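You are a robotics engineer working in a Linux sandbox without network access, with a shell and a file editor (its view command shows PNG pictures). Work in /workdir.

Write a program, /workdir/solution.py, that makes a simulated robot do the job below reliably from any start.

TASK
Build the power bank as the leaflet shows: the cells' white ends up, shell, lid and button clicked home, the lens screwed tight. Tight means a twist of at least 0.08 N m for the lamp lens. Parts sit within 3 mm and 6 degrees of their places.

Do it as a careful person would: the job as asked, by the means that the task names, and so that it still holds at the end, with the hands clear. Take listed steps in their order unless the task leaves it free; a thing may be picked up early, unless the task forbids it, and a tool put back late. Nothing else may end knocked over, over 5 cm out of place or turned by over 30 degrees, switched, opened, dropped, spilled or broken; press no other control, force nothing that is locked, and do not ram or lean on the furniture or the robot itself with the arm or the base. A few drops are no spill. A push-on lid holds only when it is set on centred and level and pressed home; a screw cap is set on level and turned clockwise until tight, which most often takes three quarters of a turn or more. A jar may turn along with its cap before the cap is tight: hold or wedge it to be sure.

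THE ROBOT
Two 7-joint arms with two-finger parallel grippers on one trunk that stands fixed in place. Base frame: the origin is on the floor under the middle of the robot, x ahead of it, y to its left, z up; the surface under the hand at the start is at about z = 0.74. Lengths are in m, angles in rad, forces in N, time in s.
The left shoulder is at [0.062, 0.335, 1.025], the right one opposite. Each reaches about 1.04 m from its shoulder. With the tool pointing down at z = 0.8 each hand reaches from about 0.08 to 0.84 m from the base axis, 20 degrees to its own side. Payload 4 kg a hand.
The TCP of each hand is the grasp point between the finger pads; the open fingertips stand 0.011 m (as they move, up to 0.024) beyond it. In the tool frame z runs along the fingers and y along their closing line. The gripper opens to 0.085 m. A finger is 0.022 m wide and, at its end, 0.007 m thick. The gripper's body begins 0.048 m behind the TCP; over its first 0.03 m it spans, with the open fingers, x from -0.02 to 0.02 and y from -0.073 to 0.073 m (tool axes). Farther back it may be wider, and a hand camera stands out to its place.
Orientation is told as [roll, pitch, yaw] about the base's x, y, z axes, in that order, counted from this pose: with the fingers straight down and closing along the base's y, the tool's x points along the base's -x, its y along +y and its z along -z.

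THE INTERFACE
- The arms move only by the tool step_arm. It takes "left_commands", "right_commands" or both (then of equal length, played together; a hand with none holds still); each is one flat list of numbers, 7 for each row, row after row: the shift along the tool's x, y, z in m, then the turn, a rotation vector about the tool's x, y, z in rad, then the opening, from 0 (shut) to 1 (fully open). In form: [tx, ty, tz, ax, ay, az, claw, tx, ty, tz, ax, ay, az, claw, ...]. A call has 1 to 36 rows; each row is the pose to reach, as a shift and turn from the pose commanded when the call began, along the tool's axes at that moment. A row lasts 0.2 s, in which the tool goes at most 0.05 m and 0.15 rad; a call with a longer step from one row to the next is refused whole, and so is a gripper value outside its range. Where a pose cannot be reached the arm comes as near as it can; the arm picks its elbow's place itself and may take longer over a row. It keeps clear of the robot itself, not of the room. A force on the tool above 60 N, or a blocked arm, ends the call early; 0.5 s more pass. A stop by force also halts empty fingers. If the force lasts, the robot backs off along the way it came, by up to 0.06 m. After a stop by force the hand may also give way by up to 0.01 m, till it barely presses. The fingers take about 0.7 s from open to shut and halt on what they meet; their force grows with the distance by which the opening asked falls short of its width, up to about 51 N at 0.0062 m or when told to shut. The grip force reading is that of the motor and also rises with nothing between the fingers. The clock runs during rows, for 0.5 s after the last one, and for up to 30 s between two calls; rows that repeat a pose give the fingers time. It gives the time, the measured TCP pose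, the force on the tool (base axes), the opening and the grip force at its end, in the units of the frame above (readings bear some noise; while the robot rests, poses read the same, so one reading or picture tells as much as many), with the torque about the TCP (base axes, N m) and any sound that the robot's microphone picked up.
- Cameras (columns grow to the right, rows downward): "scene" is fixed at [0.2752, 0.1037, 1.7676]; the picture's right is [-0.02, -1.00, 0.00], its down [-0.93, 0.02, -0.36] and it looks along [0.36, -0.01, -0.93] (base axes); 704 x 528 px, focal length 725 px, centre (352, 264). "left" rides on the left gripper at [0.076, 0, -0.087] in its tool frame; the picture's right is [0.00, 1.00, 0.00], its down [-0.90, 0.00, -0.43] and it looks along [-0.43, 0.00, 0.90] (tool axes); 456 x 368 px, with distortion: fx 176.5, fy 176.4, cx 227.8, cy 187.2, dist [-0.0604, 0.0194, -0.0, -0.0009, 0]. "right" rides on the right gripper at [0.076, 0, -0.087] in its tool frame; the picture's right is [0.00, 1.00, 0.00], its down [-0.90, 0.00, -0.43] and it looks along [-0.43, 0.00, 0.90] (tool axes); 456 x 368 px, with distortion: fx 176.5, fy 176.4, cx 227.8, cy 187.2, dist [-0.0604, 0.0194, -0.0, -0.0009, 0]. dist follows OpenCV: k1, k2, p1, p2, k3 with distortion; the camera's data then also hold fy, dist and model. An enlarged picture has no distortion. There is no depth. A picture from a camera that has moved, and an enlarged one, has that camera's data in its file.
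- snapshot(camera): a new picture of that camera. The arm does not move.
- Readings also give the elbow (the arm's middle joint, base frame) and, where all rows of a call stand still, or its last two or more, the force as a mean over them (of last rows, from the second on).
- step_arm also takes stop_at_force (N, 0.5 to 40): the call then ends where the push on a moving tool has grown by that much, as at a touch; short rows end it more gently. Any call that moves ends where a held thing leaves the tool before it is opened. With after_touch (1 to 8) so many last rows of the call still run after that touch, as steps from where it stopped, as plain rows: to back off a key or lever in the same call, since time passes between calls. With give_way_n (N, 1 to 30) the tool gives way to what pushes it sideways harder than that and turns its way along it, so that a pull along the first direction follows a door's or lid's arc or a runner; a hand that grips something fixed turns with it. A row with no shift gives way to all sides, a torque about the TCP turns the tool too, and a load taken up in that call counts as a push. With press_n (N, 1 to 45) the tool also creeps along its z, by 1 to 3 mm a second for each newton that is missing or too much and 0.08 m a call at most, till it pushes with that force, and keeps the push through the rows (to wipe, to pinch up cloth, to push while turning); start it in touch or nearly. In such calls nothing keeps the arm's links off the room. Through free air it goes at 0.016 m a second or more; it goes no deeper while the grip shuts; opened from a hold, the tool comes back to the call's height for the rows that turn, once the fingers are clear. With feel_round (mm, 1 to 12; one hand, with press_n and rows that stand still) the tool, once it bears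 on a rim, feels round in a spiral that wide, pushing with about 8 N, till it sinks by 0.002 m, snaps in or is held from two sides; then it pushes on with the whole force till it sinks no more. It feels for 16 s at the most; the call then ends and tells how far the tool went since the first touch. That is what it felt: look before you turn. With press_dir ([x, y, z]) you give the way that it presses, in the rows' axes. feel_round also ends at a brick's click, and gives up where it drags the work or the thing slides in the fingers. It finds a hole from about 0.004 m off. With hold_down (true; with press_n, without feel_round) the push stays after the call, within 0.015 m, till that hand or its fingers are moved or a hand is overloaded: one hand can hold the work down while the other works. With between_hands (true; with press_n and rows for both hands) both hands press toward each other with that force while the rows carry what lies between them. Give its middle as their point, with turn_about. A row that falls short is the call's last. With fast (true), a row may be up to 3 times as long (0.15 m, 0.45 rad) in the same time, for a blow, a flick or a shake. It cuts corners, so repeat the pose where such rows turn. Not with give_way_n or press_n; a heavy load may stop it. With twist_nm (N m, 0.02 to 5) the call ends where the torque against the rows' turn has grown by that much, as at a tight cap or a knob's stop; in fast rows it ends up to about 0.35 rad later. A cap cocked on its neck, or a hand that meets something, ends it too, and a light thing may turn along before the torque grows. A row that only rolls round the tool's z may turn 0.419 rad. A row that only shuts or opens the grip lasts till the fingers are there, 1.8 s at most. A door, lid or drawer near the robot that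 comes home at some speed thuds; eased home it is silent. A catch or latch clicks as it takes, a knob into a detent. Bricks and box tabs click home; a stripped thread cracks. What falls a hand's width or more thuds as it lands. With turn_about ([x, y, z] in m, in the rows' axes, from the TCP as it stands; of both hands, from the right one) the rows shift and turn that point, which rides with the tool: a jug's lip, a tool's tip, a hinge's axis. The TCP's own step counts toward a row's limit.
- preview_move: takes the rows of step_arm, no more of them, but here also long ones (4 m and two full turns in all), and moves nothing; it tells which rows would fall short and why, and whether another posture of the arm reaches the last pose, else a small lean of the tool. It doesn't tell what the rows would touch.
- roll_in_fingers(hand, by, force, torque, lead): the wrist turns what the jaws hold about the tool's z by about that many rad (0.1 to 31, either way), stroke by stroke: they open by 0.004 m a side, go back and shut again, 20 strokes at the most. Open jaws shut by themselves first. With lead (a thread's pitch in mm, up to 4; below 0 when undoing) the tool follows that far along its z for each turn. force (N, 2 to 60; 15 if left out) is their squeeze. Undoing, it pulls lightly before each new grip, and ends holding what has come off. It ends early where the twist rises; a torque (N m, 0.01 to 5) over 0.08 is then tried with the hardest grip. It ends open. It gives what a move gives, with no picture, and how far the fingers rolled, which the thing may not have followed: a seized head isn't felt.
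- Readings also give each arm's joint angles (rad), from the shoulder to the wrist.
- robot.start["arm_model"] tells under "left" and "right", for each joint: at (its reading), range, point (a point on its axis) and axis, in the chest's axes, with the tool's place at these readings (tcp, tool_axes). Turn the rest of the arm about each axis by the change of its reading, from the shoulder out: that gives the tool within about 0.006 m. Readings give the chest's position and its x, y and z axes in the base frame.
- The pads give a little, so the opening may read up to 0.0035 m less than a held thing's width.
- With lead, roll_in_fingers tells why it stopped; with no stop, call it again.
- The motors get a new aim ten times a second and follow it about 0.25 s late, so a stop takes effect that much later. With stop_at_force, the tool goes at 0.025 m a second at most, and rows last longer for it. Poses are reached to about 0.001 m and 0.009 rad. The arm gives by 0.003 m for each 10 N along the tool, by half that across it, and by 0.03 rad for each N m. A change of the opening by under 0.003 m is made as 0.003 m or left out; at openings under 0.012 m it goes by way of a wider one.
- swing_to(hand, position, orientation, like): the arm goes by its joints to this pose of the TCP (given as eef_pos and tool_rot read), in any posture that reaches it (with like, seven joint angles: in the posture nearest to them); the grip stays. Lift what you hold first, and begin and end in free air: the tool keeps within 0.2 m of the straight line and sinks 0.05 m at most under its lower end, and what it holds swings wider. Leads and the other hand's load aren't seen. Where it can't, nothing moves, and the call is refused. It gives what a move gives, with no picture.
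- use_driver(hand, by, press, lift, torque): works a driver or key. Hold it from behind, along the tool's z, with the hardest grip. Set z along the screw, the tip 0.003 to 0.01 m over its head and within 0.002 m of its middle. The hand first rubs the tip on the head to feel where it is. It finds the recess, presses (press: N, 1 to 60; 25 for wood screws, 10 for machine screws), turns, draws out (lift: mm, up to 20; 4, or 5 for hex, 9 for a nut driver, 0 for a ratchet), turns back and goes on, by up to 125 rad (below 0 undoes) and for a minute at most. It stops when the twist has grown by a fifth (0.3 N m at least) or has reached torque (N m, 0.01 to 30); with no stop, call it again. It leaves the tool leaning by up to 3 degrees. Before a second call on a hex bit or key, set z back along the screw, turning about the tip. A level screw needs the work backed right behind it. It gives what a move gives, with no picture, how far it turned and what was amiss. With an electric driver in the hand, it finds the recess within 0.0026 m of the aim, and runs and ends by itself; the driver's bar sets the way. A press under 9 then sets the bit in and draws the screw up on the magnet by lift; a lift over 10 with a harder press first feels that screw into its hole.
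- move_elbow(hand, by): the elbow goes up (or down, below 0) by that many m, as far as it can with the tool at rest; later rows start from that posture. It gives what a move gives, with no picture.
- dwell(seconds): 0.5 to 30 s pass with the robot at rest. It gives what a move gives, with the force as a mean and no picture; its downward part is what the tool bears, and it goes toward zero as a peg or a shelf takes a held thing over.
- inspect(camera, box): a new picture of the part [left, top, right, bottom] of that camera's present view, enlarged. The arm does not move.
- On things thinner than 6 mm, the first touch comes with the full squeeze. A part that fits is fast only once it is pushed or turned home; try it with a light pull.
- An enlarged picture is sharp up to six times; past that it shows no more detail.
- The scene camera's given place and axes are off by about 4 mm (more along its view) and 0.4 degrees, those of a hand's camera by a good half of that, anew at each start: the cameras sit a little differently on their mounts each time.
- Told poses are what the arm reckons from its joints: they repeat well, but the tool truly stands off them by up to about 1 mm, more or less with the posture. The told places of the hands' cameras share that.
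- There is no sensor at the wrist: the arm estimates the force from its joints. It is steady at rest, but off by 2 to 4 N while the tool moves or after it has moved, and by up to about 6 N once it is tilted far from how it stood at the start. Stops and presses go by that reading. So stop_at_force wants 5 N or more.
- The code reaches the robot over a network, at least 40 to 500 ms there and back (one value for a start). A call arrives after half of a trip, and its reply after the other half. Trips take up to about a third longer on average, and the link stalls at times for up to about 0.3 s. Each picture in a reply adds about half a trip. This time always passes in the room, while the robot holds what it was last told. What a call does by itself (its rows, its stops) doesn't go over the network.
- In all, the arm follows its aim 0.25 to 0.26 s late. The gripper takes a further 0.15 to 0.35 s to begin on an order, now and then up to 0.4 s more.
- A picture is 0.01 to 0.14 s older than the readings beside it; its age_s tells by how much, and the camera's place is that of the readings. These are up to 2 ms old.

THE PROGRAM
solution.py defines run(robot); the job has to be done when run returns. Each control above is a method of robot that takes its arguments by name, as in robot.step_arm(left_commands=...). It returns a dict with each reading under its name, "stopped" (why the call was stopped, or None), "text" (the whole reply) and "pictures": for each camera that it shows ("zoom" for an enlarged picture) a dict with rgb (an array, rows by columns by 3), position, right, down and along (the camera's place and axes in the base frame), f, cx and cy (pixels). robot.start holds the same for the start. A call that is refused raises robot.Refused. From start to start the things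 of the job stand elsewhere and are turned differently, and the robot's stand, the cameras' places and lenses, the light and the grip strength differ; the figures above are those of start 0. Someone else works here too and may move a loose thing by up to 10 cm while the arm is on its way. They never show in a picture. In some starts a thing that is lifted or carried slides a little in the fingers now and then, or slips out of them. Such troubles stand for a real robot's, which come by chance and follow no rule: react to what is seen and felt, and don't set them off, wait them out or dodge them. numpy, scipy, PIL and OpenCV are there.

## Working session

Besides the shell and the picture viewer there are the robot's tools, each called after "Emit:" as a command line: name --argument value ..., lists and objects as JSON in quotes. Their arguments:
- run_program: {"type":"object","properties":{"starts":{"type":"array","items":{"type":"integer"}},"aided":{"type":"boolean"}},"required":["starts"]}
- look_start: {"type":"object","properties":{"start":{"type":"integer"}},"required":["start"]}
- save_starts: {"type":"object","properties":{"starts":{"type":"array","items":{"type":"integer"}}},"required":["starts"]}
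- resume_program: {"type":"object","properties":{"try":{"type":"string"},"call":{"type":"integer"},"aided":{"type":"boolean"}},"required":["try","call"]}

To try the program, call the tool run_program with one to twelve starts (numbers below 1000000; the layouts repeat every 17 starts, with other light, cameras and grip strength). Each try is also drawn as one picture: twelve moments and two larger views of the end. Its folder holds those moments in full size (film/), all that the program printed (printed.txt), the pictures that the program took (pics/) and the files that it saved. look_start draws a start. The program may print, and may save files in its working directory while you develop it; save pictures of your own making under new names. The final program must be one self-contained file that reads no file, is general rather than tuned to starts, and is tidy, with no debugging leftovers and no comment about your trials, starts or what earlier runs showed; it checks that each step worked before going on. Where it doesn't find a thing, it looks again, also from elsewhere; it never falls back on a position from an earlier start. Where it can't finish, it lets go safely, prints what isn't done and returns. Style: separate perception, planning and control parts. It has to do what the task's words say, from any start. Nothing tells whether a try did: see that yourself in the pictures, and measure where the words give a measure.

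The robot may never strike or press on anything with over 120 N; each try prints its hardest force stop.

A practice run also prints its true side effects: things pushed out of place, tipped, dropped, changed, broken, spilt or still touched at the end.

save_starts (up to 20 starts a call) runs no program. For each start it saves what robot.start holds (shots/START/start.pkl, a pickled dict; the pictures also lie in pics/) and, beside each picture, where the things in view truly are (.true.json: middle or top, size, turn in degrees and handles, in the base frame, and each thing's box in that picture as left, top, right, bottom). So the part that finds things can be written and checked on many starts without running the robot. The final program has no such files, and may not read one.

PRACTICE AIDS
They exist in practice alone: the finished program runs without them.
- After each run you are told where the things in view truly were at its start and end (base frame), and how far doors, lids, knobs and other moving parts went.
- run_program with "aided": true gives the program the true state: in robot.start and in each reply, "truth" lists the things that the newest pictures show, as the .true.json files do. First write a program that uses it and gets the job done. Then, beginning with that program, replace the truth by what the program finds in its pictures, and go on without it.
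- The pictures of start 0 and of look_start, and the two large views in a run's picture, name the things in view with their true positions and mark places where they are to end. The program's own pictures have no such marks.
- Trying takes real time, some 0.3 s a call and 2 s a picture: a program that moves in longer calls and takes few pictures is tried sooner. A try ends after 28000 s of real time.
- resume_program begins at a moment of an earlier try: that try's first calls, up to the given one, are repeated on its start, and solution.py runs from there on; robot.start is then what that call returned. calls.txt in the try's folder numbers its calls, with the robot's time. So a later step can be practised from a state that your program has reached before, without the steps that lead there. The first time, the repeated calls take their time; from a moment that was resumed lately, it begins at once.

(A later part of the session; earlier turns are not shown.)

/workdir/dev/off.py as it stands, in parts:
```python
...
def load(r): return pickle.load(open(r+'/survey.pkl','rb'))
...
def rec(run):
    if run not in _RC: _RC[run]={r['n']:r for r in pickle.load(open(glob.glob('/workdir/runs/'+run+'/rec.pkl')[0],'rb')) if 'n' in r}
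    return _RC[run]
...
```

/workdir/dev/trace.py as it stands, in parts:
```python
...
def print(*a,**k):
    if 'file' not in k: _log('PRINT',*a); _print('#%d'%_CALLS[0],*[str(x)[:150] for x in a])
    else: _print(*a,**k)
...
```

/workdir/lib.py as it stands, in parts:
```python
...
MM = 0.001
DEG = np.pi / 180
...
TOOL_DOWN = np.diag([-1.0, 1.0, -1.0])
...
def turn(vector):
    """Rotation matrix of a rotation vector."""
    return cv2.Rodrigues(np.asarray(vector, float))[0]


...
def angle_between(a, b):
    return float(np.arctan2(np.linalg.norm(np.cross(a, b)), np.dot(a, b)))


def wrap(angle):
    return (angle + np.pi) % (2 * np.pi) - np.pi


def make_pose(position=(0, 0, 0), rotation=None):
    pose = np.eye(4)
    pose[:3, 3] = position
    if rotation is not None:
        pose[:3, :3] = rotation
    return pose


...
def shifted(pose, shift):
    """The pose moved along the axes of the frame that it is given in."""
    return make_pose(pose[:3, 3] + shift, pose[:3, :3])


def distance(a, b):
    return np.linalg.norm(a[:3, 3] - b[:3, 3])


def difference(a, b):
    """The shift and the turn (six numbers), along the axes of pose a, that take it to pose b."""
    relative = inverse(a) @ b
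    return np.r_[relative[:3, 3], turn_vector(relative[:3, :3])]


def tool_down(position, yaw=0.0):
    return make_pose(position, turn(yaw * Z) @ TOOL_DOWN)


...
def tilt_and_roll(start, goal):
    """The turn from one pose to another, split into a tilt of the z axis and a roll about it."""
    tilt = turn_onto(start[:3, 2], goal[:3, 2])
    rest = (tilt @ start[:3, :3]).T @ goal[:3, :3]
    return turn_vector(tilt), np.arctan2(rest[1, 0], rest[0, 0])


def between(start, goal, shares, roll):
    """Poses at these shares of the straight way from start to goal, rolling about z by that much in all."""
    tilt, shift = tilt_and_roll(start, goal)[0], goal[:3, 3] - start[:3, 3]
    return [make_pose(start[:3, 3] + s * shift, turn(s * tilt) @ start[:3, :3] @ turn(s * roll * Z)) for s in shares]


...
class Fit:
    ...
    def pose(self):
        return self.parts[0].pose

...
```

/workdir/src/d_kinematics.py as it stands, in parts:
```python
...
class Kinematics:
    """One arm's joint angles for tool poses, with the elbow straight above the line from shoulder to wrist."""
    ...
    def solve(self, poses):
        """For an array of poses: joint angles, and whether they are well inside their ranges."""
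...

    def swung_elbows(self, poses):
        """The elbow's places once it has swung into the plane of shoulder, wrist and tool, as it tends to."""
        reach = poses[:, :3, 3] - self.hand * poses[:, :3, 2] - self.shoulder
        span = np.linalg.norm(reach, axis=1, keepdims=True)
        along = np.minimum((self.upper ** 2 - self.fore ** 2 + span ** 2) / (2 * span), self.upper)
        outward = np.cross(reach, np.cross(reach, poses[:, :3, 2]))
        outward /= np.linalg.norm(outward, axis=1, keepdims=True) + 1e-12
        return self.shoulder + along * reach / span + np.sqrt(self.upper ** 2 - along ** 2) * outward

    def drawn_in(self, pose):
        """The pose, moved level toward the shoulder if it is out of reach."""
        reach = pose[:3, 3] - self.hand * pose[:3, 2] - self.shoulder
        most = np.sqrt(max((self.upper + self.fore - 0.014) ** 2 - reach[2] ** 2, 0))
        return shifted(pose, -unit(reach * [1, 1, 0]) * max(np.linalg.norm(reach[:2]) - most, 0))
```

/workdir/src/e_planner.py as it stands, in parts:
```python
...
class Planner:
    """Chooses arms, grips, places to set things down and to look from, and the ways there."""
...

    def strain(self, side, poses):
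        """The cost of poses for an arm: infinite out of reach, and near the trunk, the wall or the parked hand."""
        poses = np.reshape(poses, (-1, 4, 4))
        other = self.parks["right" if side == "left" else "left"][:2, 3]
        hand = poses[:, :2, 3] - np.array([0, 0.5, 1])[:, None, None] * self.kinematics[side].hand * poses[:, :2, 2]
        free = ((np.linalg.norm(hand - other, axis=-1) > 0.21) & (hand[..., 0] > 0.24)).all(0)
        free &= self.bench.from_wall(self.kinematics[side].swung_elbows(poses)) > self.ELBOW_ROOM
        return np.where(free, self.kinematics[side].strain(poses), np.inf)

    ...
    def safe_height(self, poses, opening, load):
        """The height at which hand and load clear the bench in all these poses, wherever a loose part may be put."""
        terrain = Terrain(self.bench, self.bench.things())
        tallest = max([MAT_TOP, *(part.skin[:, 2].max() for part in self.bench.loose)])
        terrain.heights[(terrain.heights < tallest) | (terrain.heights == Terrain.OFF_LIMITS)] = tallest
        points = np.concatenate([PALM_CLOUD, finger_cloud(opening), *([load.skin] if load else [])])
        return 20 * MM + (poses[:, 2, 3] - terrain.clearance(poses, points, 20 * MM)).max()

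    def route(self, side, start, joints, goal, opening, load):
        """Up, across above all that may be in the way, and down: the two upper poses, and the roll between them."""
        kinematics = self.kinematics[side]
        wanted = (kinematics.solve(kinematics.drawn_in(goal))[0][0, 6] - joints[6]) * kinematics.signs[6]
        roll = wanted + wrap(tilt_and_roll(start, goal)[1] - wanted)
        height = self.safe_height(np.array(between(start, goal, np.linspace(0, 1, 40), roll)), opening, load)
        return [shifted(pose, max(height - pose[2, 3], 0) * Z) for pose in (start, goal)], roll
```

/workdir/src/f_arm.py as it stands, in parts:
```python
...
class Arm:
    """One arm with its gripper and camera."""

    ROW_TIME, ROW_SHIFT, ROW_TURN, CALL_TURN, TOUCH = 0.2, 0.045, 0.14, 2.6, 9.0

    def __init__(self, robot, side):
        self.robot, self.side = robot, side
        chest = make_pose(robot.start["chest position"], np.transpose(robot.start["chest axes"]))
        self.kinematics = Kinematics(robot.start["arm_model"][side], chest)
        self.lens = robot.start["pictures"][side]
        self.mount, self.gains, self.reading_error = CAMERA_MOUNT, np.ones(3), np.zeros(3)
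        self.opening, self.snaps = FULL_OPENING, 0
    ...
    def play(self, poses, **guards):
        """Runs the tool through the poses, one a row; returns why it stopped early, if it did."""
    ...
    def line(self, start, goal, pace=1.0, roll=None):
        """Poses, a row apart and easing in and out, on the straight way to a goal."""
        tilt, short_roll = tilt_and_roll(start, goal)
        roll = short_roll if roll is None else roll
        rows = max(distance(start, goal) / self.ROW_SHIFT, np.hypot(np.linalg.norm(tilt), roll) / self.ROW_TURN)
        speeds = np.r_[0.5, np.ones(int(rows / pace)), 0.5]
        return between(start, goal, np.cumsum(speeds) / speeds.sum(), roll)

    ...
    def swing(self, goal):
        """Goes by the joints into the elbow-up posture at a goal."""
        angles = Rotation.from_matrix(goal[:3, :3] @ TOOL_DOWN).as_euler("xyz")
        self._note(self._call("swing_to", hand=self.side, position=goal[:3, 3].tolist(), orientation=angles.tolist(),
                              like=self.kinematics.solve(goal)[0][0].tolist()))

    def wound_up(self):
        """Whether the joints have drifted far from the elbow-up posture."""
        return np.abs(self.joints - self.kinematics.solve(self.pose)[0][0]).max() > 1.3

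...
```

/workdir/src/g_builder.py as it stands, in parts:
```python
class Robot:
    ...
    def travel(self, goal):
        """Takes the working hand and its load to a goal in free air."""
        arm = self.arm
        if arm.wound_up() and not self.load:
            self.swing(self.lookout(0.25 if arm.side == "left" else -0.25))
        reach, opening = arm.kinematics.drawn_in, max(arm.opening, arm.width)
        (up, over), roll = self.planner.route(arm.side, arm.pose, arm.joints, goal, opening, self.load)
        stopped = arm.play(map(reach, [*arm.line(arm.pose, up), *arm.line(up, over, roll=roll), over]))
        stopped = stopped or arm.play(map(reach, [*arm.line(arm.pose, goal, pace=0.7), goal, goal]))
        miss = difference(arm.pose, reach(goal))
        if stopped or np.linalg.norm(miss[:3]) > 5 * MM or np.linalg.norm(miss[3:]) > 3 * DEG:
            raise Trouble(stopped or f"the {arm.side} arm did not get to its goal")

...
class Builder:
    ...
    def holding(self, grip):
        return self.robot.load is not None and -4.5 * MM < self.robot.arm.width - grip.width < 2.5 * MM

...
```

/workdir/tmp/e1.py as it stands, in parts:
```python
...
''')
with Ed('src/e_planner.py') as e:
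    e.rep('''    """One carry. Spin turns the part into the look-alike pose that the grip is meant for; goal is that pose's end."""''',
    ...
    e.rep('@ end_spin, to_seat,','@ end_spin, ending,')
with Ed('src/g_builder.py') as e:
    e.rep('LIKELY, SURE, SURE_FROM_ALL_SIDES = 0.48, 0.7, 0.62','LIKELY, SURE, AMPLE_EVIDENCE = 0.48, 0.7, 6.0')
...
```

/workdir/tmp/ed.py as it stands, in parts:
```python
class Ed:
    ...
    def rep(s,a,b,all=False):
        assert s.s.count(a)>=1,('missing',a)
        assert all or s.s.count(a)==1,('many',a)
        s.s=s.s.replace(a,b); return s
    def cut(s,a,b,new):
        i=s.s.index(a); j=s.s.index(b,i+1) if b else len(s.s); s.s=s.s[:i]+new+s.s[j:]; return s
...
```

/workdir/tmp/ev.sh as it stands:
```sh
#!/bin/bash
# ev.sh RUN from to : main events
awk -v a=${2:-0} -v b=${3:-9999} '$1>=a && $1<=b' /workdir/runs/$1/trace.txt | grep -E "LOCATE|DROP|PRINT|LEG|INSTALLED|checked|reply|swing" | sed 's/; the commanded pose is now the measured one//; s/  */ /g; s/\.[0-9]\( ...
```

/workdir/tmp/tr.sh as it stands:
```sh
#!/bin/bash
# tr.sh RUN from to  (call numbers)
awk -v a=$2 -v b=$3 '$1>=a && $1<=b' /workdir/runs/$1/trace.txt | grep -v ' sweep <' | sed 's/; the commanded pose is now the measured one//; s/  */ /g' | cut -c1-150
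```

```bash
cd /workdir && tmp/tr.sh 026_start80 405 492 | cut -c1-170; sed -n '412,426p;458,473p' runs/026_start80/calls.txt | cut -c1-200
```

```text
 405 923 LOCATE shell <109> <110> <111> shell [ 599.5 -130.9 773.9] t90 s0.98 e136 9s
 405 923 LEG shell [ 599.5 -130.9 773.9] t90 right w2 45>45 standing [609.6 -71.5 783. ] c3.0 2.2s
 409 946 checked shell [ 599.5 -130.9 773.9] t90 
 412 952 feel True r left [-0.1 -0.1 -0.3] F [-1.9 0.7 -0.7] w14.8 q [1.2 0.9 0.6 2. 1.9 0.3 0.1]
 414 955 took w2.3
 422 978 feel True r left [0.1 0.5 1.8] F [3.4 0. 4.9] w2.3 q [ 1.6 1.9 1.8 2. 1.3 -1.2 0.2]
 425 984 PRINT shell: the right arm did not get to its goal
 427 987 LEG shell [ 599.5 -130.9 773.9] t90 right w2 45>45 standing [609.6 -71.5 783. ] c3.0 2.1s
 429 1002 swing right [ 0.1 0.3 -0. 1.4 0. 1.4 1.4]
 432 1008 identify <113> shell [ 598.8 -130.3 773.6] t90 s0.99 
 435 1015 feel True r left [ 0.4 1. -0.4] F [-0.1 -0.4 -1. ] w14.8 q [1. 0.9 0.3 2. 1.9 0.5 0.3]
 437 1018 took w2.3
 438 1020 reply step_arm stopped in row 4 (right hand): the held thing left the tool []
 442 1027 reply step_arm stopped in row 5 (right hand): the force on the tool changed by as much as was asked; the commanded pose now lies on the row'
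 443 1029 reply step_arm stopped in row 5 (right hand): the force on the tool changed by as much as was asked; the commanded pose now lies on the row'
 444 1031 reply step_arm stopped in row 5 (right hand): the force on the tool changed by as much as was asked; the commanded pose now lies on the row'
 444 1031 feel False r left [ 2.8 14.4 48.4] F [-0.8 0.6 1.3] w0.0 q [1. 0.8 0.3 2. 1.7 0.5 0.4]
 447 1036 PRINT shell: stopped in row 4 (right hand): the held thing left the tool
 449 1040 LEG shell [ 598.8 -130.3 773.6] t90 right w2 45>45 standing [609.6 -71.5 783. ] c3.1 2.1s
 452 1046 identify <115> shell [ 593.4 -126.5 773.8] t90 s1.00 
 453 1046 LEG shell [ 593.4 -126.5 773.8] t90 left w2 45>45 standing [609.6 -71.5 783. ] c2.8 1.9s
 455 1056 swing right [-0. 0.2 0. 1.6 -0. 1.3 1.6]
 458 1063 identify <117> shell [ 594.3 -127.1 774.5] t90 s1.00 
 460 1063 identify <119> cell [ 434.3 -118.5 772.5] t0 s0.00 2
 462 1072 feel True l left [ 0.1 0.1 -0.7] F [-1.1 -0.7 1.2] w14.4 q [1.1 0.9 0.3 1.7 1.6 0.4 0.7]
 464 1075 took w2.3
 469 1091 feel True l left [-0.2 -0.3 1.5] F [0. 1.3 3.7] w2.3 q [ 0.5 1.1 -0.7 1.7 1.9 1.1 0.9]
 472 1097 PRINT shell: the arm fell short of its path
 474 1100 LEG shell [ 594.3 -127.1 774.5] t90 left w2 45>45 standing [609.6 -71.5 783. ] c2.8 1.9s
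 477 1106 identify <120> shell [ 593.6 -126.6 774.5] t90 s1.00 
 479 1106 identify <122> lens [ 498.9 -156.5 750. ] t177 s0.36 2
 481 1115 feel True l left [ 0.3 -0.1 -0.1] F [0.2 1.4 2.1] w14.8 q [ 0.5 1.1 -0.7 1.7 1.9 1.1 0.9]
 483 1119 took w2.3
 487 1125 held <124> shell s0.94 [ 0. 0. -0.4] [ 0.3 -0.4 0. ] 
 489 1132 feel True l left [-0.2 -0.3 2.1] F [-2.3 0.8 2.5] w2.3 q [-0.3 1.4 -1.4 1.5 1. 0.7 0.6]
 492 1137 LEG shell [609.6 -71.5 783. ] t0 left w56 0>0 seating c0.1 0.2s
412 951.9 s step_arm
413 953.6 s step_arm
414 955.4 s step_arm
415 961.0 s step_arm
416 963.2 s step_arm
417 964.3 s step_arm
418 969.4 s step_arm
419 970.9 s step_arm
420 972.9 s step_arm
421 974.8 s step_arm
422 978.3 s step_arm
423 979.8 s step_arm
424 981.4 s step_arm
425 983.6 s step_arm
426 985.2 s step_arm
458 1063.3 s inspect
459 1064.3 s inspect
460 1065.0 s inspect
461 1068.3 s step_arm
462 1071.7 s step_arm
463 1073.5 s step_arm
464 1075.2 s step_arm
465 1080.1 s step_arm
466 1084.1 s step_arm
467 1086.0 s step_arm
468 1088.0 s step_arm
469 1091.4 s step_arm
470 1093.0 s step_arm
471 1094.5 s step_arm
472 1096.7 s step_arm
473 1098.2 s step_arm
```

```bash
cd /workdir && python3 - <<'E'
import pickle,numpy as np
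np.set_printoptions(suppress=True,precision=2,linewidth=200)
R=[r for r in pickle.load(open('runs/026_start80/rec.pkl','rb')) if 'call' in r]
for r in R:
    c=r['call']
    if 407<=c<=425 or 430<=c<=446: s='right'
    elif 456<=c<=490: s='left'
    else: continue
    print(c,s[0],(np.array(r[s+'_eef_pos'])*1e3).round(0),np.array(r[s+'_tool_rot']),np.array(r[s+'_joint angles']),'w%.1f'%(r[s+'_width']*1e3))
E
```

```text
407 r [527. -74. 858.] [-0.01 -0.78 -0.2 ] [1.29 0.71 0.61 2.05 1.34 0.3  0.79] w14.8
408 r [527. -75. 819.] [-0.   -0.78 -0.2 ] [1.39 0.88 0.77 2.07 1.63 0.13 0.39] w14.8
411 r [530. -75. 814.] [ 0.01 -0.78 -0.21] [1.34 0.86 0.7  2.07 1.77 0.18 0.26] w14.8
412 r [564. -82. 778.] [ 0.   -0.78 -0.2 ] [1.17 0.93 0.56 1.99 1.95 0.26 0.13] w14.8
413 r [564. -82. 778.] [-0.01 -0.79 -0.2 ] [1.18 0.94 0.57 1.99 1.93 0.26 0.14] w2.3
414 r [565. -82. 798.] [-0.01 -0.79 -0.2 ] [1.24 0.92 0.68 2.   1.86 0.17 0.21] w2.3
415 r [569. -84. 907.] [ 0.68  0.27 -2.73] [ 1.43  1.51  1.89  1.46  2.1  -1.37 -2.75] w2.3
416 r [569. -82. 907.] [ 0.59  0.48 -3.11] [ 1.16  1.84  2.57  1.37  1.63 -1.96 -3.06] w2.3
417 r [569. -82. 907.] [ 0.59  0.48 -3.1 ] [ 1.17  1.84  2.57  1.37  1.63 -1.96 -3.06] w2.3
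418 r [565. -82. 907.] [ 0.26 -0.72 -0.67] [ 1.41  1.79  2.27  1.9   1.48 -1.54 -0.19] w2.3
419 r [564. -82. 907.] [-0.   -0.78 -0.2 ] [ 1.41  1.81  2.28  1.96  1.41 -1.55  0.2 ] w2.3
420 r [564. -83. 839.] [-0.   -0.78 -0.2 ] [ 1.47  1.92  2.13  2.    1.31 -1.44  0.15] w2.3
421 r [565. -82. 799.] [ 0.   -0.78 -0.2 ] [ 1.54  1.89  1.93  2.01  1.28 -1.25  0.17] w2.3
422 r [565. -82. 779.] [-0.01 -0.79 -0.2 ] [ 1.57  1.88  1.84  2.01  1.27 -1.16  0.16] w2.3
423 r [564. -82. 778.] [-0.01 -0.79 -0.2 ] [ 1.57  1.88  1.84  2.01  1.27 -1.16  0.16] w2.3
424 r [565. -83. 778.] [-0.01 -0.79 -0.2 ] [ 1.57  1.89  1.84  2.01  1.26 -1.16  0.17] w14.8
425 r [527. -75. 817.] [-0.01 -0.79 -0.2 ] [ 1.65  1.82  1.91  2.08  1.38 -1.21  0.17] w14.8
430 r [527. -73. 851.] [ 0.   -0.78 -0.21] [1.09 0.68 0.32 2.04 1.48 0.47 0.68] w14.8
431 r [526. -75. 818.] [-0.01 -0.78 -0.2 ] [1.1  0.76 0.33 2.06 1.67 0.46 0.46] w14.8
434 r [529. -76. 814.] [ 0.   -0.79 -0.2 ] [1.09 0.78 0.33 2.06 1.72 0.46 0.4 ] w14.8
435 r [563. -81. 778.] [-0.01 -0.79 -0.18] [1.   0.88 0.3  2.   1.88 0.45 0.29] w14.8
436 r [564. -81. 778.] [-0.01 -0.79 -0.18] [1.   0.88 0.3  2.   1.88 0.45 0.29] w2.3
437 r [564. -82. 798.] [-0.01 -0.79 -0.18] [1.02 0.83 0.33 2.   1.8  0.43 0.38] w2.3
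438 r [564. -82. 902.] [-0.01 -0.79 -0.18] [0.95 0.58 0.24 1.96 1.34 0.51 0.99] w0.0
439 r [563. -82. 839.] [-0.01 -0.79 -0.18] [0.99 0.73 0.29 2.   1.62 0.45 0.62] w0.0
440 r [563. -82. 839.] [ 0.   -0.78 -0.19] [0.99 0.72 0.29 2.   1.62 0.45 0.62] w0.0
441 r [564. -72. 824.] [ 0.04 -0.82 -0.22] [1.   0.78 0.27 2.   1.77 0.49 0.42] w0.0
442 r [565. -68. 825.] [ 0.05 -0.82 -0.22] [0.99 0.78 0.26 2.   1.79 0.5  0.4 ] w0.0
443 r [566. -68. 825.] [ 0.05 -0.82 -0.22] [0.99 0.78 0.26 2.   1.78 0.5  0.41] w0.0
444 r [566. -68. 825.] [ 0.04 -0.81 -0.22] [0.99 0.78 0.26 1.99 1.75 0.49 0.45] w0.0
445 r [566. -69. 825.] [ 0.03 -0.81 -0.21] [0.99 0.77 0.26 1.99 1.72 0.48 0.48] w0.0
446 r [566. -69. 827.] [ 0.03 -0.81 -0.21] [0.99 0.77 0.26 1.99 1.72 0.49 0.48] w14.8
456 l [514. -79. 848.] [ 0.   -0.79 -0.08] [1.16 0.76 0.2  1.82 1.43 0.49 0.89] w14.4
457 l [514. -79. 817.] [-0.   -0.79 -0.09] [1.18 0.82 0.23 1.84 1.56 0.46 0.72] w14.4
461 l [518. -78. 814.] [-0.   -0.79 -0.08] [1.17 0.83 0.23 1.83 1.57 0.45 0.72] w14.4
462 l [553. -82. 778.] [-0.   -0.79 -0.07] [1.13 0.94 0.26 1.74 1.64 0.41 0.65] w14.4
463 l [553. -82. 778.] [-0.   -0.79 -0.07] [1.13 0.94 0.26 1.74 1.64 0.41 0.65] w2.3
464 l [553. -82. 799.] [-0.   -0.79 -0.07] [1.12 0.89 0.25 1.74 1.56 0.41 0.76] w2.3
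465 l [560. -76. 905.] [ 0.61 -0.22 -1.89] [ 0.11  0.85 -1.01  1.73  1.55  0.7   3.06] w2.3
466 l [553. -82. 890.] [ 0.   -0.79 -0.09] [ 0.46  0.9  -0.85  1.69  1.72  1.14  1.1 ] w2.3
467 l [553. -83. 839.] [-0.   -0.78 -0.08] [ 0.49  0.98 -0.8   1.72  1.81  1.11  0.99] w2.3
468 l [553. -82. 798.] [-0.01 -0.78 -0.07] [ 0.5   1.06 -0.77  1.72  1.9   1.12  0.9 ] w2.3
469 l [553. -82. 778.] [-0.   -0.79 -0.08] [ 0.52  1.1  -0.74  1.72  1.93  1.12  0.87] w2.3
470 l [553. -83. 778.] [-0.   -0.79 -0.08] [ 0.52  1.1  -0.74  1.72  1.93  1.12  0.87] w2.3
471 l [552. -82. 778.] [-0.   -0.79 -0.08] [ 0.52  1.1  -0.74  1.72  1.94  1.12  0.87] w14.8
472 l [514. -79. 817.] [-0.   -0.79 -0.08] [ 0.53  1.01 -0.8   1.81  1.86  1.18  0.85] w14.8
473 l [514. -79. 817.] [-0.   -0.79 -0.08] [ 0.53  1.01 -0.8   1.81  1.86  1.18  0.85] w22.8
474 l [475. -76. 856.] [-0.   -0.79 -0.08] [ 0.56  0.91 -0.85  1.87  1.76  1.22  0.84] w22.8
475 l [515. -78. 846.] [-0.   -0.79 -0.08] [ 0.52  0.95 -0.83  1.8   1.8   1.18  0.92] w14.8
476 l [514. -79. 818.] [-0.01 -0.78 -0.07] [ 0.53  1.   -0.8   1.8   1.84  1.16  0.86] w14.8
480 l [517. -79. 814.] [-0.   -0.78 -0.08] [ 0.54  1.01 -0.79  1.8   1.86  1.17  0.85] w14.8
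481 l [552. -82. 779.] [-0.   -0.78 -0.08] [ 0.51  1.1  -0.74  1.72  1.93  1.12  0.87] w14.8
482 l [552. -82. 779.] [ 0.   -0.78 -0.08] [ 0.51  1.1  -0.74  1.72  1.93  1.12  0.87] w2.3
483 l [552. -81. 799.] [ 0.   -0.78 -0.08] [ 0.51  1.06 -0.76  1.72  1.89  1.12  0.91] w2.3
484 l [568. -67. 887.] [-0.    0.79  1.57] [-0.25  1.33 -1.45  1.47  0.94  0.77  0.56] w2.3
485 l [569. -66. 887.] [-0.    0.79  1.57] [-0.26  1.33 -1.45  1.47  0.94  0.77  0.57] w2.3
488 l [570. -66. 848.] [0.01 0.79 1.57] [-0.25  1.4  -1.41  1.47  0.95  0.73  0.61] w2.3
489 l [569. -66. 828.] [0.   0.79 1.57] [-0.25  1.42 -1.38  1.49  0.98  0.68  0.6 ] w2.3
490 l [569. -66. 828.] [0.   0.79 1.57] [-0.25  1.42 -1.38  1.48  0.98  0.68  0.6 ] w2.3
```

```bash
cd /workdir && grep -h "took w" runs/02[2-6]*/trace.txt | awk '{print $4}' | sort -t w -k2 -n | uniq -c | awk '{printf "%s:%s ",$2,$1}'; echo; cd tmp && python3 - <<'E'
from ed import Ed
with Ed('src/d_kinematics.py') as e:
    e.rep('''    def swung_elbows(self''','''    def roll_between(self, start, joints, goal):
        """The roll from a pose, held with these joint angles, to a goal, the way round that the wrist has room for."""
        short = tilt_and_roll(start, goal)[1]
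        path = np.r_[[joints], self.solve(between(start, goal, np.linspace(0, 1, 30), short))[0]]
        winding = (path * self.signs)[:, [4, 6]].sum(1)
        return short + winding[-1] - np.unwrap(winding)[-1]

    def swung_elbows(self''')
with Ed('src/e_planner.py') as e:
    e.rep('''        wanted = (kinematics.solve(kinematics.drawn_in(goal))[0][0, 6] - joints[6]) * kinematics.signs[6]
        roll = wanted + wrap(tilt_and_roll(start, goal)[1] - wanted)
''','''        roll = kinematics.roll_between(start, joints, kinematics.drawn_in(goal))
''')
with Ed('src/g_builder.py') as e:
    e.rep('''        return self.robot.load is not None and -4.5 * MM < self.robot.arm.width - grip.width < 2.5 * MM''',
'''        least = max(grip.width - 4.5 * MM, 0.4 * grip.width)
        return self.robot.load is not None and least < self.robot.arm.width < grip.width + 2.5 * MM''')
E
cd .. && python3 build.py && cat > tmp/roll.py <<'E'
import sys,os; sys.path.insert(0,'/workdir/dev')
from off import *
np.set_printoptions(suppress=True,precision=2,linewidth=200)
def P(r,s): return make_pose(r[s+'_eef_pos'],Rotation.from_euler('xyz',r[s+'_tool_rot']).as_matrix()@TOOL_DOWN)
def kin(run):
    s=pickle.load(open('/workdir/shots/%d/start.pkl'%(int(run.split('start')[1])%17),'rb')); chest=make_pose(s["chest position"],np.transpose(s["chest axes"]))
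    return {sd:Kinematics(s['arm_model'][sd],chest) for sd in Planner.SIDES}
def old(k,a,q,b):
    w=(k.solve(b)[0][0,6]-q[6])*k.signs[6]; return w+wrap(tilt_and_roll(a,b)[1]-w)
R={r['call']:r for r in pickle.load(open('runs/026_start80/rec.pkl','rb')) if 'call' in r}; K=kin('026_start80')
for c,s in ((464,'left'),(483,'left')):
    a,b,q=P(R[c],s),P(R[485],s),np.array(R[c][s+'_joint angles']); k=K[s]
    print(c,old(k,a,q,b),k.roll_between(a,q,b),tilt_and_roll(a,b)[1],k.solve(a)[0],k.solve(b)[0])
    print(k.solve(between(a,b,np.linspace(0,1,7),k.roll_between(a,q,b)))[0])
# all recorded moves: where old and new differ, and where the arm came near its limit
n=d=0
for path in sorted(glob.glob('/workdir/runs/02[2-6]*')):
    run=os.path.basename(path); K=kin(run); rs=[r for r in pickle.load(open(path+'/rec.pkl','rb')) if 'call' in r]
    for r0,r1 in zip(rs,rs[1:]):
        for s in K:
            a,b,q=P(r0,s),P(r1,s),np.array(r0[s+'_joint angles']); q1=np.array(r1[s+'_joint angles'])
            if np.linalg.norm(difference(a,b)[3:])<.5: continue
            n+=1; o,w=old(K[s],a,q,b),K[s].roll_between(a,q,b)
            if abs(o-w)>1 or abs(q1[6])>2.98: d+=1; print(run,r1['call'],s,'old %.2f new %.2f'%(o,w),q,q1)
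print(n,d)
E
python3 tmp/roll.py
```

```text
w2.3:9 w2.4:15 w2.5:5 w13.9:20 w14.0:23 w14.1:15 w15.8:4 w15.9:6 w16.0:25 w16.1:13 w17.8:6 w17.9:12 w18.0:52 w18.1:4 w18.2:12 w18.3:12 w18.4:32 w18.5:48 w25.6:1 w27.1:3 w27.2:1 w27.5:4 w27.6:16 w27.7:1 w27.9:6 w28.0:5 w28.1:13 w42.0:2 w48.6:2 w48.7:14 w48.8:11 w48.9:3 w49.1:1 w49.2:8 w49.3:1 w55.9:27 w56.0:31 w56.1:19 w56.4:2 w56.9:1 w70.1:1 w73.5:5 w73.6:7 w73.7:3 w74.1:1 w76.8:1 w77.3:1 
2133 lines
464 4.301408593441582 -1.981776713738004 -1.981776713738004 [[0.96 0.88 0.   1.76 1.67 0.58 0.74]] [[ 0.33  0.8   0.    1.52 -1.07  0.86  1.99]]
[[ 0.96  0.88  0.    1.76  1.67  0.58  0.74]
 [ 0.86  0.79  0.    1.82  1.82  0.37  0.36]
 [ 0.74  0.73  0.    1.83  2.11  0.14 -0.15]
 [ 0.62  0.7   0.    1.81 -1.53  0.12 -3.02]
 [ 0.51  0.71  0.    1.74 -1.23  0.37  2.72]
 [ 0.41  0.74  0.    1.64 -1.13  0.62  2.35]
 [ 0.33  0.8   0.    1.52 -1.07  0.86  1.99]]
483 -1.9842545136178145 -1.9842545136178145 -1.9842545136178145 [[0.96 0.88 0.   1.76 1.67 0.58 0.74]] [[ 0.33  0.8   0.    1.52 -1.07  0.86  1.99]]
[[ 0.96  0.88  0.    1.76  1.67  0.58  0.74]
 [ 0.86  0.79  0.    1.82  1.82  0.36  0.37]
 [ 0.74  0.73  0.    1.84  2.1   0.13 -0.14]
 [ 0.62  0.7   0.    1.81 -1.52  0.12 -3.03]
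 [ 0.51  0.7   0.    1.74 -1.23  0.37  2.72]
 [ 0.41  0.74  0.    1.64 -1.13  0.62  2.35]
 [ 0.33  0.8   0.    1.52 -1.07  0.86  1.99]]Traceback (most recent call last):
  File "/workdir/tmp/roll.py", line 18, in <module>
    run=os.path.basename(path); K=kin(run); rs=[r for r in pickle.load(open(path+'/rec.pkl','rb')) if 'call' in r]
                                                                       ~~~~^^^^^^^^^^^^^^^^^^^^^^
FileNotFoundError: [Errno 2] No such file or directory: '/workdir/runs/023_start51/rec.pkl'
```

```bash
cd /workdir && sed -i "s#glob.glob('/workdir/runs/02\[2-6\]\*')#[os.path.dirname(x) for x in glob.glob('/workdir/runs/02[2-6]*/rec.pkl')]#; s/for c,s in ((464,'left'),(483,'left')):/for c,s in ():/" tmp/roll.py && python3 tmp/roll.py
```

```text
024_start66 217 left old -2.49 new 3.79 [-0.55  1.25 -0.72  1.52 -0.57  0.73  1.85] [-0.43  0.75 -1.11  2.19 -1.28 -0.74 -0.51]
024_start66 218 left old -1.98 new 4.31 [-0.43  0.75 -1.11  2.19 -1.28 -0.74 -0.51] [ 0.31  0.94 -0.84  2.06 -1.62 -1.68 -2.86]
026_start80 465 left old -4.66 new -4.66 [1.12 0.89 0.25 1.74 1.56 0.41 0.76] [ 0.11  0.85 -1.01  1.73  1.55  0.7   3.06]
2302 3
```

```bash
cd /workdir && tmp/ev.sh 026_start79 | cut -c1-120 | grep -v swing; echo; tmp/ev.sh 026_start74 | cut -c1-120 | grep -v -E "swing|INSTALLED|seating"
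```

```text
 38 71 LEG shell [731 34 774] t90 right w2 45>45 standing [ 609 -131 774. ] c0 1.5s
 55 110 LEG cell [581 109 778] t0 left w18 0>0 standing [558 108 778] c2 13.8s
 61 135 LEG cell [581 109 778] t0 left w18 0>0 seating c0 0.6s
 80 168 INSTALLED cell
 80 168 LEG cell [633 147 778] t0 left w18 0>0 standing [608 168 778] c2 13.4s
 84 186 LEG cell [633 147 778] t0 left w18 0>0 seating c0 0.7s
 103 223 INSTALLED cell
 103 223 LEG cell [748 154 778] t0 left w18 15>15 standing [708 169 778] c2 12.8s
 120 266 LEG cell [708 169 778] t0 left w18 0>0 seating c0 0.3s
 139 304 INSTALLED cell
 139 304 LEG cell [617 302 778] t0 left w18 0>0 standing [608 288 778] c2 8.1s
 143 319 LEG cell [617 302 778] t0 left w18 0>0 seating c0 0.4s
 162 358 INSTALLED cell
 162 358 LEG cell [553 354 778] t0 left w18 0>0 standing [557 348 778] c2 5.2s
 166 369 LEG cell [553 354 778] t0 left w18 0>0 seating c0 0.4s
 182 402 reply step_arm stopped in row 31 (left hand): the force on the tool changed by as much as was asked; the comman
 186 408 INSTALLED cell
 186 408 LEG cell [472 -73 749] t90 right w18 0>0 standing [559 -11 755] c4 3.3s
 205 456 LEG cell [559 -11 755] t90 left w18 45>45 standing [559 -11 778] c2 3.7s
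 225 504 LEG cell [559 -11 778] t0 left w18 0>0 seating c0 0.5s
 244 542 INSTALLED cell
 244 542 LEG cover [743 290 755] t0 left w49 0>0 seating c0 0.2s
 263 576 INSTALLED cover
 263 576 LEG board [735. -79 759] t0 right w16 15>15 standing [558 228 751] c2 1.4s
 282 617 LEG board [558 228 751] t0 left w16 0>0 seating c0 0.2s
 303 662 INSTALLED board
 303 662 LEG shell [ 609 -131 774. ] t90 right w74 0>0 standing [ 609 -131 774. ] c5 2.4s
 308 684 checked shell [ 609 -131 774. ] t90 GONE
 322 712 LOCATE shell <90> <91> <92> shell [ 686 -160. 774] t90 s0.93 e137 11s
 322 712 LEG shell [ 686 -160. 774] t90 right w74 0>0 standing [ 609 -131 774. ] c5 2.7s
 325 732 checked shell [ 686 -160. 774] t90 
 339 761 LEG shell [ 609 -131 774. ] t90 left w2 45>45 standing [609 -71 783. ] c2 1.6s
 358 811 LEG shell [609 -71 783. ] t0 left w56 0>0 seating c0 0.2s
 377 858 reply step_arm stopped in row 36 (left hand): the force on the tool changed by as much as was asked; the comman
 382 870 reply step_arm ['heard: snap']
 384 874 INSTALLED shell
 384 874 LEG lid [ 787 -251 755] t7 right w56 13>15 standing [609 -71 756] c2 1.7s
 404 919 LEG lid [609 -71 756] t0 left w56 0>0 seating c0 0.2s
 425 960 INSTALLED lid
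 431 973 reply step_arm ['heard: snap']
 433 977 LEG lens [ 798 -179 755] t0 right w28 15>15 standing [609 -71 755] c2 2.9s
 452 1019 LEG lens [609 -71 755] t0 left w28 0>0 seating c0 0.2s
 473 1118 reply roll_in_fingers the twist at the wrist rose to the torque asked for []
 475 1122 INSTALLED lens
 488 1152 LEG button [ 494 -251 747. ] t90 right w14 0>0 standing [ 559 -191 753. ] c4 2.0s
 506 1191 LEG button [ 559 -191 753. ] t90 right w14 45>45 standing [ 559 -131 753] c2 2.3s
 525 1234 LEG button [ 559 -131 753] t0 left w14 0>0 seating c0 0.2s
 543 1279 reply step_arm ['heard: snap']
 545 1284 INSTALLED button

 98 211 LEG cell [625 348 778] t0 left w18 0>0 standing [608 349 778] c2 11.0s
 121 272 LEG cell [711 0 778] t0 right w18 15>15 standing [559. 49 778] c2 7.6s
 161 372 LEG cell [561 447 748] t90 left w18 0>0 standing [558 349 755] c4 3.7s
 179 417 LEG cell [558 349 755] t90 left w18 45>45 standing [558 349 778] c2 3.7s
 236 543 LEG board [734. -78 759] t0 right w16 30>30 standing [608 229 751] c2 1.6s
 276 639 LEG shell [635. -42 774. ] t90 right w74 0>0 standing [609 -70 774. ] c5 2.0s
 295 692 LEG shell [609 -70 774. ] t90 left w2 45>45 standing [609 -70 783. ] c2 2.2s
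 336 795 reply step_arm ['heard: snap']
 338 799 LEG lid [ 788 -254 755] t7 right w56 13>15 standing [609 -70 756] c2 1.6s
 385 907 reply step_arm ['heard: snap']
 387 912 LEG lens [ 678. -223 756] t0 right w28 0>0 standing [ 559 -130 755] c2 2.2s
 427 1061 reply roll_in_fingers the twist at the wrist rose to the torque asked for []
 429 1065 LEG button [ 528 -202 753] t0 right w14 0>0 standing [ 559 -130 753] c2 2.2s
 475 1166 reply step_arm ['heard: snap']
```

```bash
cd /workdir && tmp/ev.sh 024_start66 195 240 | cut -c1-120; python3 - <<'E'
exec(open('tmp/roll.py').read().split("R={r['call']")[0])
R={r['call']:r for r in pickle.load(open('runs/024_start66/rec.pkl','rb')) if 'call' in r}; K=kin('024_start66'); s='left'; k=K[s]
for c in range(214,223):
    if c in R: r=R[c]; print(c,(np.array(r[s+'_eef_pos'])*1e3).round(0),np.array(r[s+'_tool_rot']),np.array(r[s+'_joint angles']),k.solve(P(r,s))[0][0])
a,b,q=P(R[216],s),P(R[218],s),np.array(R[216][s+'_joint angles'])
print(old(k,a,q,b),k.roll_between(a,q,b))
for roll in (k.roll_between(a,q,b),old(k,a,q,b)): print(k.solve(between(a,b,np.linspace(0,1,7),roll))[0])
E
```

```text
 208 424 LOCATE cover <59> <60> <61> cover [600 129 756] t164 s0.68 e321 err[0 0 1] tilt 163 31s
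 208 424 LEG cover [600 129 756] t164 left w49 61>58 tipping [510. 240. 784] c5 2.5s
 211 460 checked cover [600 130 755] t163 err[0 1 0] tilt 163 
 227 508 swing left [ 0 0 -0. 1 0. 1 1]
214 [605. 137. 775.] [0.53 0.97 2.27] [-0.54  1.29 -0.72  1.5  -0.57  0.72  1.88] [-0.14  1.14  0.    1.51 -1.27  1.16  2.27]
215 [605. 137. 775.] [0.53 0.97 2.27] [-0.54  1.29 -0.72  1.5  -0.57  0.72  1.88] [-0.14  1.13  0.    1.51 -1.27  1.15  2.27]
216 [605. 137. 795.] [0.53 0.97 2.27] [-0.55  1.25 -0.72  1.52 -0.57  0.73  1.85] [-0.14  1.09  0.    1.53 -1.26  1.16  2.24]
217 [544. 186. 878.] [ 0.6  -0.18 -1.52] [-0.43  0.75 -1.11  2.19 -1.28 -0.74 -0.51] [0.34 0.44 0.   2.21 2.6  0.14 1.69]
218 [494. 224. 878.] [ 0.01 -1.01  0.78] [ 0.31  0.94 -0.84  2.06 -1.62 -1.68 -2.86] [0.87 0.73 0.   2.06 1.29 1.08 0.4 ]
219 [495. 225. 840.] [-0.   -1.01  0.79] [ 0.33  1.03 -0.79  2.06 -1.57 -1.67 -2.94] [0.86 0.83 0.   2.06 1.34 1.05 0.29]
221 [494. 225. 799.] [ 0.   -1.01  0.78] [ 0.35  1.13 -0.74  2.05 -1.51 -1.67 -3.01] [0.87 0.94 0.   2.05 1.39 1.03 0.18]
222 [495. 224. 780.] [ 0.   -1.02  0.79] [ 0.37  1.18 -0.71  2.03 -1.49 -1.66 -3.05] [0.87 0.99 0.   2.03 1.42 1.03 0.13]
-4.467286211116653 1.815899096062934
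[[-0.14  1.09  0.    1.53 -1.26  1.16  2.24]
 [-0.08  0.86  0.    1.85 -1.44  0.83  2.69]
 [ 0.05  0.68  0.    2.08 -1.82  0.5  -3.06]
 [ 0.26  0.56  0.    2.21 -2.86  0.26 -1.94]
 [ 0.52  0.53  0.    2.24  2.05  0.42 -0.53]
 [ 0.73  0.6   0.    2.18  1.55  0.76  0.03]
 [ 0.87  0.73  0.    2.06  1.29  1.08  0.4 ]]
[[-0.14  1.09  0.    1.53 -1.26  1.16  2.24]
 [-0.08  0.86  0.    1.85 -1.44  0.83  1.64]
 [ 0.05  0.68  0.    2.08 -1.82  0.5   1.13]
 [ 0.26  0.56  0.    2.21 -2.86  0.26  1.2 ]
 [ 0.52  0.53  0.    2.24  2.05  0.42  1.56]
 [ 0.73  0.6   0.    2.18  1.55  0.76  1.07]
 [ 0.87  0.73  0.    2.06  1.29  1.08  0.4 ]]
```

```bash
cd /workdir/tmp && python3 - <<'E'
from ed import Ed
with Ed('src/d_kinematics.py') as e:
    e.rep('''    def swung_elbows(self''','''    def way(self, start, joints, goal):
        """The stops on the way to a goal, each with the roll that leads to it.

        From one slant to another the tool goes by way of upright: in line with the forearm, the wrist would flip.
        """
        if min(angle_between(a, b) for a, b in itertools.combinations([start[:3, 2], goal[:3, 2], -Z], 2)) < 25 * DEG:
            return [(goal, self.roll_between(start, joints, goal))]
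        upright = tool_down((start[:3, 3] + goal[:3, 3]) / 2)
        roll = (joints[6] + self.joints(goal)[6]) / 2 - self.joints(upright)[6]
        upright = upright @ make_pose(rotation=turn(roll * self.signs[6] * Z))
        return self.way(start, joints, upright) + self.way(upright, self.joints(upright), goal)

    def swung_elbows(self''')
    e.rep('''    def strain(self''','''    def joints(self, pose):
        return self.solve(pose)[0][0]

    def strain(self''')
with Ed('src/e_planner.py') as e:
    e.cut('''        """Up, across above all''','''        return [shifted(pose, max(height''','''        """The stops, each with its roll, on a way up and across to over a goal, above all that may be in the way."""
        stops = [(start, 0.0), *self.kinematics[side].way(start, joints, goal)]
        poses = [between(last, stop, np.linspace(0, 1, 40), roll) for (last, _), (stop, roll) in zip(stops, stops[1:])]
        height = self.safe_height(np.concatenate(poses), opening, load)
''')
    e.rep('''        return [shifted(pose, max(height - pose[2, 3], 0) * Z) for pose in (start, goal)], roll''',
'''        return [(shifted(stop, max(height - stop[2, 3], 0) * Z), roll) for stop, roll in stops]''')
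with Ed('src/f_arm.py') as e:
    e.rep('self.kinematics.solve(goal)[0][0].tolist()','self.kinematics.joints(goal).tolist()')
    e.rep('self.kinematics.solve(self.pose)[0][0]','self.kinematics.joints(self.pose)')
with Ed('src/g_builder.py') as e:
    e.rep('''        reach, opening = arm.kinematics.drawn_in, max(arm.opening, arm.width)
        (up, over), roll = self.planner.route(arm.side, arm.pose, arm.joints, goal, opening, self.load)
        stopped = arm.play(map(reach, [*arm.line(arm.pose, up), *arm.line(up, over, roll=roll), over]))
''','''        reach, opening, path = arm.kinematics.drawn_in, max(arm.opening, arm.width), [arm.pose]
        for stop, roll in self.planner.route(arm.side, arm.pose, arm.joints, goal, opening, self.load):
            path += arm.line(path[-1], stop, roll=roll)
        stopped = arm.play(map(reach, path[1:] + path[-1:]))
''')
E
cd .. && python3 build.py && grep -n "route(" dev/*.py src/*.py | cut -c1-140; python3 - <<'E'
exec(open('tmp/roll.py').read().split("R={r['call']")[0])
for run,s,c0,c1 in (('024_start66','left',216,218),('026_start80','left',464,485)):
    R={r['call']:r for r in pickle.load(open('runs/%s/rec.pkl'%run,'rb')) if 'call' in r}; k=kin(run)[s]
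    a,b,q=P(R[c0],s),P(R[c1],s),np.array(R[c0][s+'_joint angles']); a=shifted(a,.08*Z)
    for stop,roll in k.way(a,q,b):
        print(roll); print(k.solve(between(a,stop,np.linspace(0,1,4),roll))[0]); a=stop
E
```

```text
2149 lines
src/e_planner.py:289:    def route(self, side, start, joints, goal, opening, load):
src/g_builder.py:55:        for stop, roll in self.planner.route(arm.side, arm.pose, arm.joints, goal, opening, self.load):
0.2684268762397606
[[-0.14  0.93  0.    1.55 -1.21  1.21  2.1 ]
 [-0.04  0.76  0.    1.59 -0.9   0.98  1.88]
 [ 0.12  0.66  0.    1.57 -0.45  0.89  1.5 ]
 [ 0.3   0.65  0.    1.51 -0.    0.98  1.12]]
0.9335512380153168
[[ 0.3   0.65  0.    1.51 -0.    0.98  1.12]
 [ 0.49  0.56  0.    1.76  0.47  0.78  0.92]
 [ 0.69  0.58  0.    1.95  1.    0.83  0.58]
 [ 0.87  0.73  0.    2.06  1.29  1.08  0.4 ]]
-1.1648685591007808
[[ 0.96  0.72  0.    1.74  1.39  0.59  1.07]
 [ 0.86  0.71  0.    1.54  0.66  0.61  1.47]
 [ 0.76  0.78  0.    1.27  0.21  0.9   1.56]
 [ 0.68  0.92  0.    0.92 -0.    1.29  1.38]]
-0.4824479737936825
[[ 0.68  0.92  0.    0.92 -0.    1.29  1.38]
 [ 0.57  0.81  0.    1.19 -0.26  1.01  1.45]
 [ 0.45  0.77  0.    1.38 -0.64  0.85  1.68]
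 [ 0.33  0.8   0.    1.52 -1.07  0.86  1.99]]
```

```bash
cd /workdir/tmp && python3 - <<'E'
from ed import Ed
with Ed('src/f_arm.py') as e:
    e.rep('0.2, 0.045, 0.14, 2.6, 9.0','0.2, 0.042, 0.14, 2.6, 9.0')
    e.rep('''        rows = max(distance(start, goal) / self.ROW_SHIFT, np.hypot(np.linalg.norm(tilt), roll) / self.ROW_TURN)
''','''        shift_rows, tilt_rows = distance(start, goal) / self.ROW_SHIFT, np.linalg.norm(tilt) / self.ROW_TURN
        rows = np.hypot(tilt_rows, max(shift_rows, abs(roll) / self.ROW_TURN))
''')
with Ed('src/e_planner.py') as e:
    e.rep('''        stops = [(start, 0.0), *self.kinematics[side].way(start, joints, goal)]
        poses = [between(last, stop, np.linspace(0, 1, 40), roll) for (last, _), (stop, roll) in zip(stops, stops[1:])]
        height = self.safe_height(np.concatenate(poses), opening, load)
''','''        kinematics = self.kinematics[side]
        stops = [(start, 0.0), *kinematics.way(start, joints, goal)]
        poses = [pose for (last, _), (stop, roll) in zip(stops, stops[1:])
                 for pose in between(last, stop, np.linspace(0, 1, 40), roll)]
        height = self.safe_height(np.array([*poses, *map(kinematics.drawn_in, poses)]), opening, load)
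''')
E
cd .. && python3 build.py dev/trace.py && awk 'length>120 {print FILENAME":"FNR":"length}' src/*.py
```

```text
2238 lines
```

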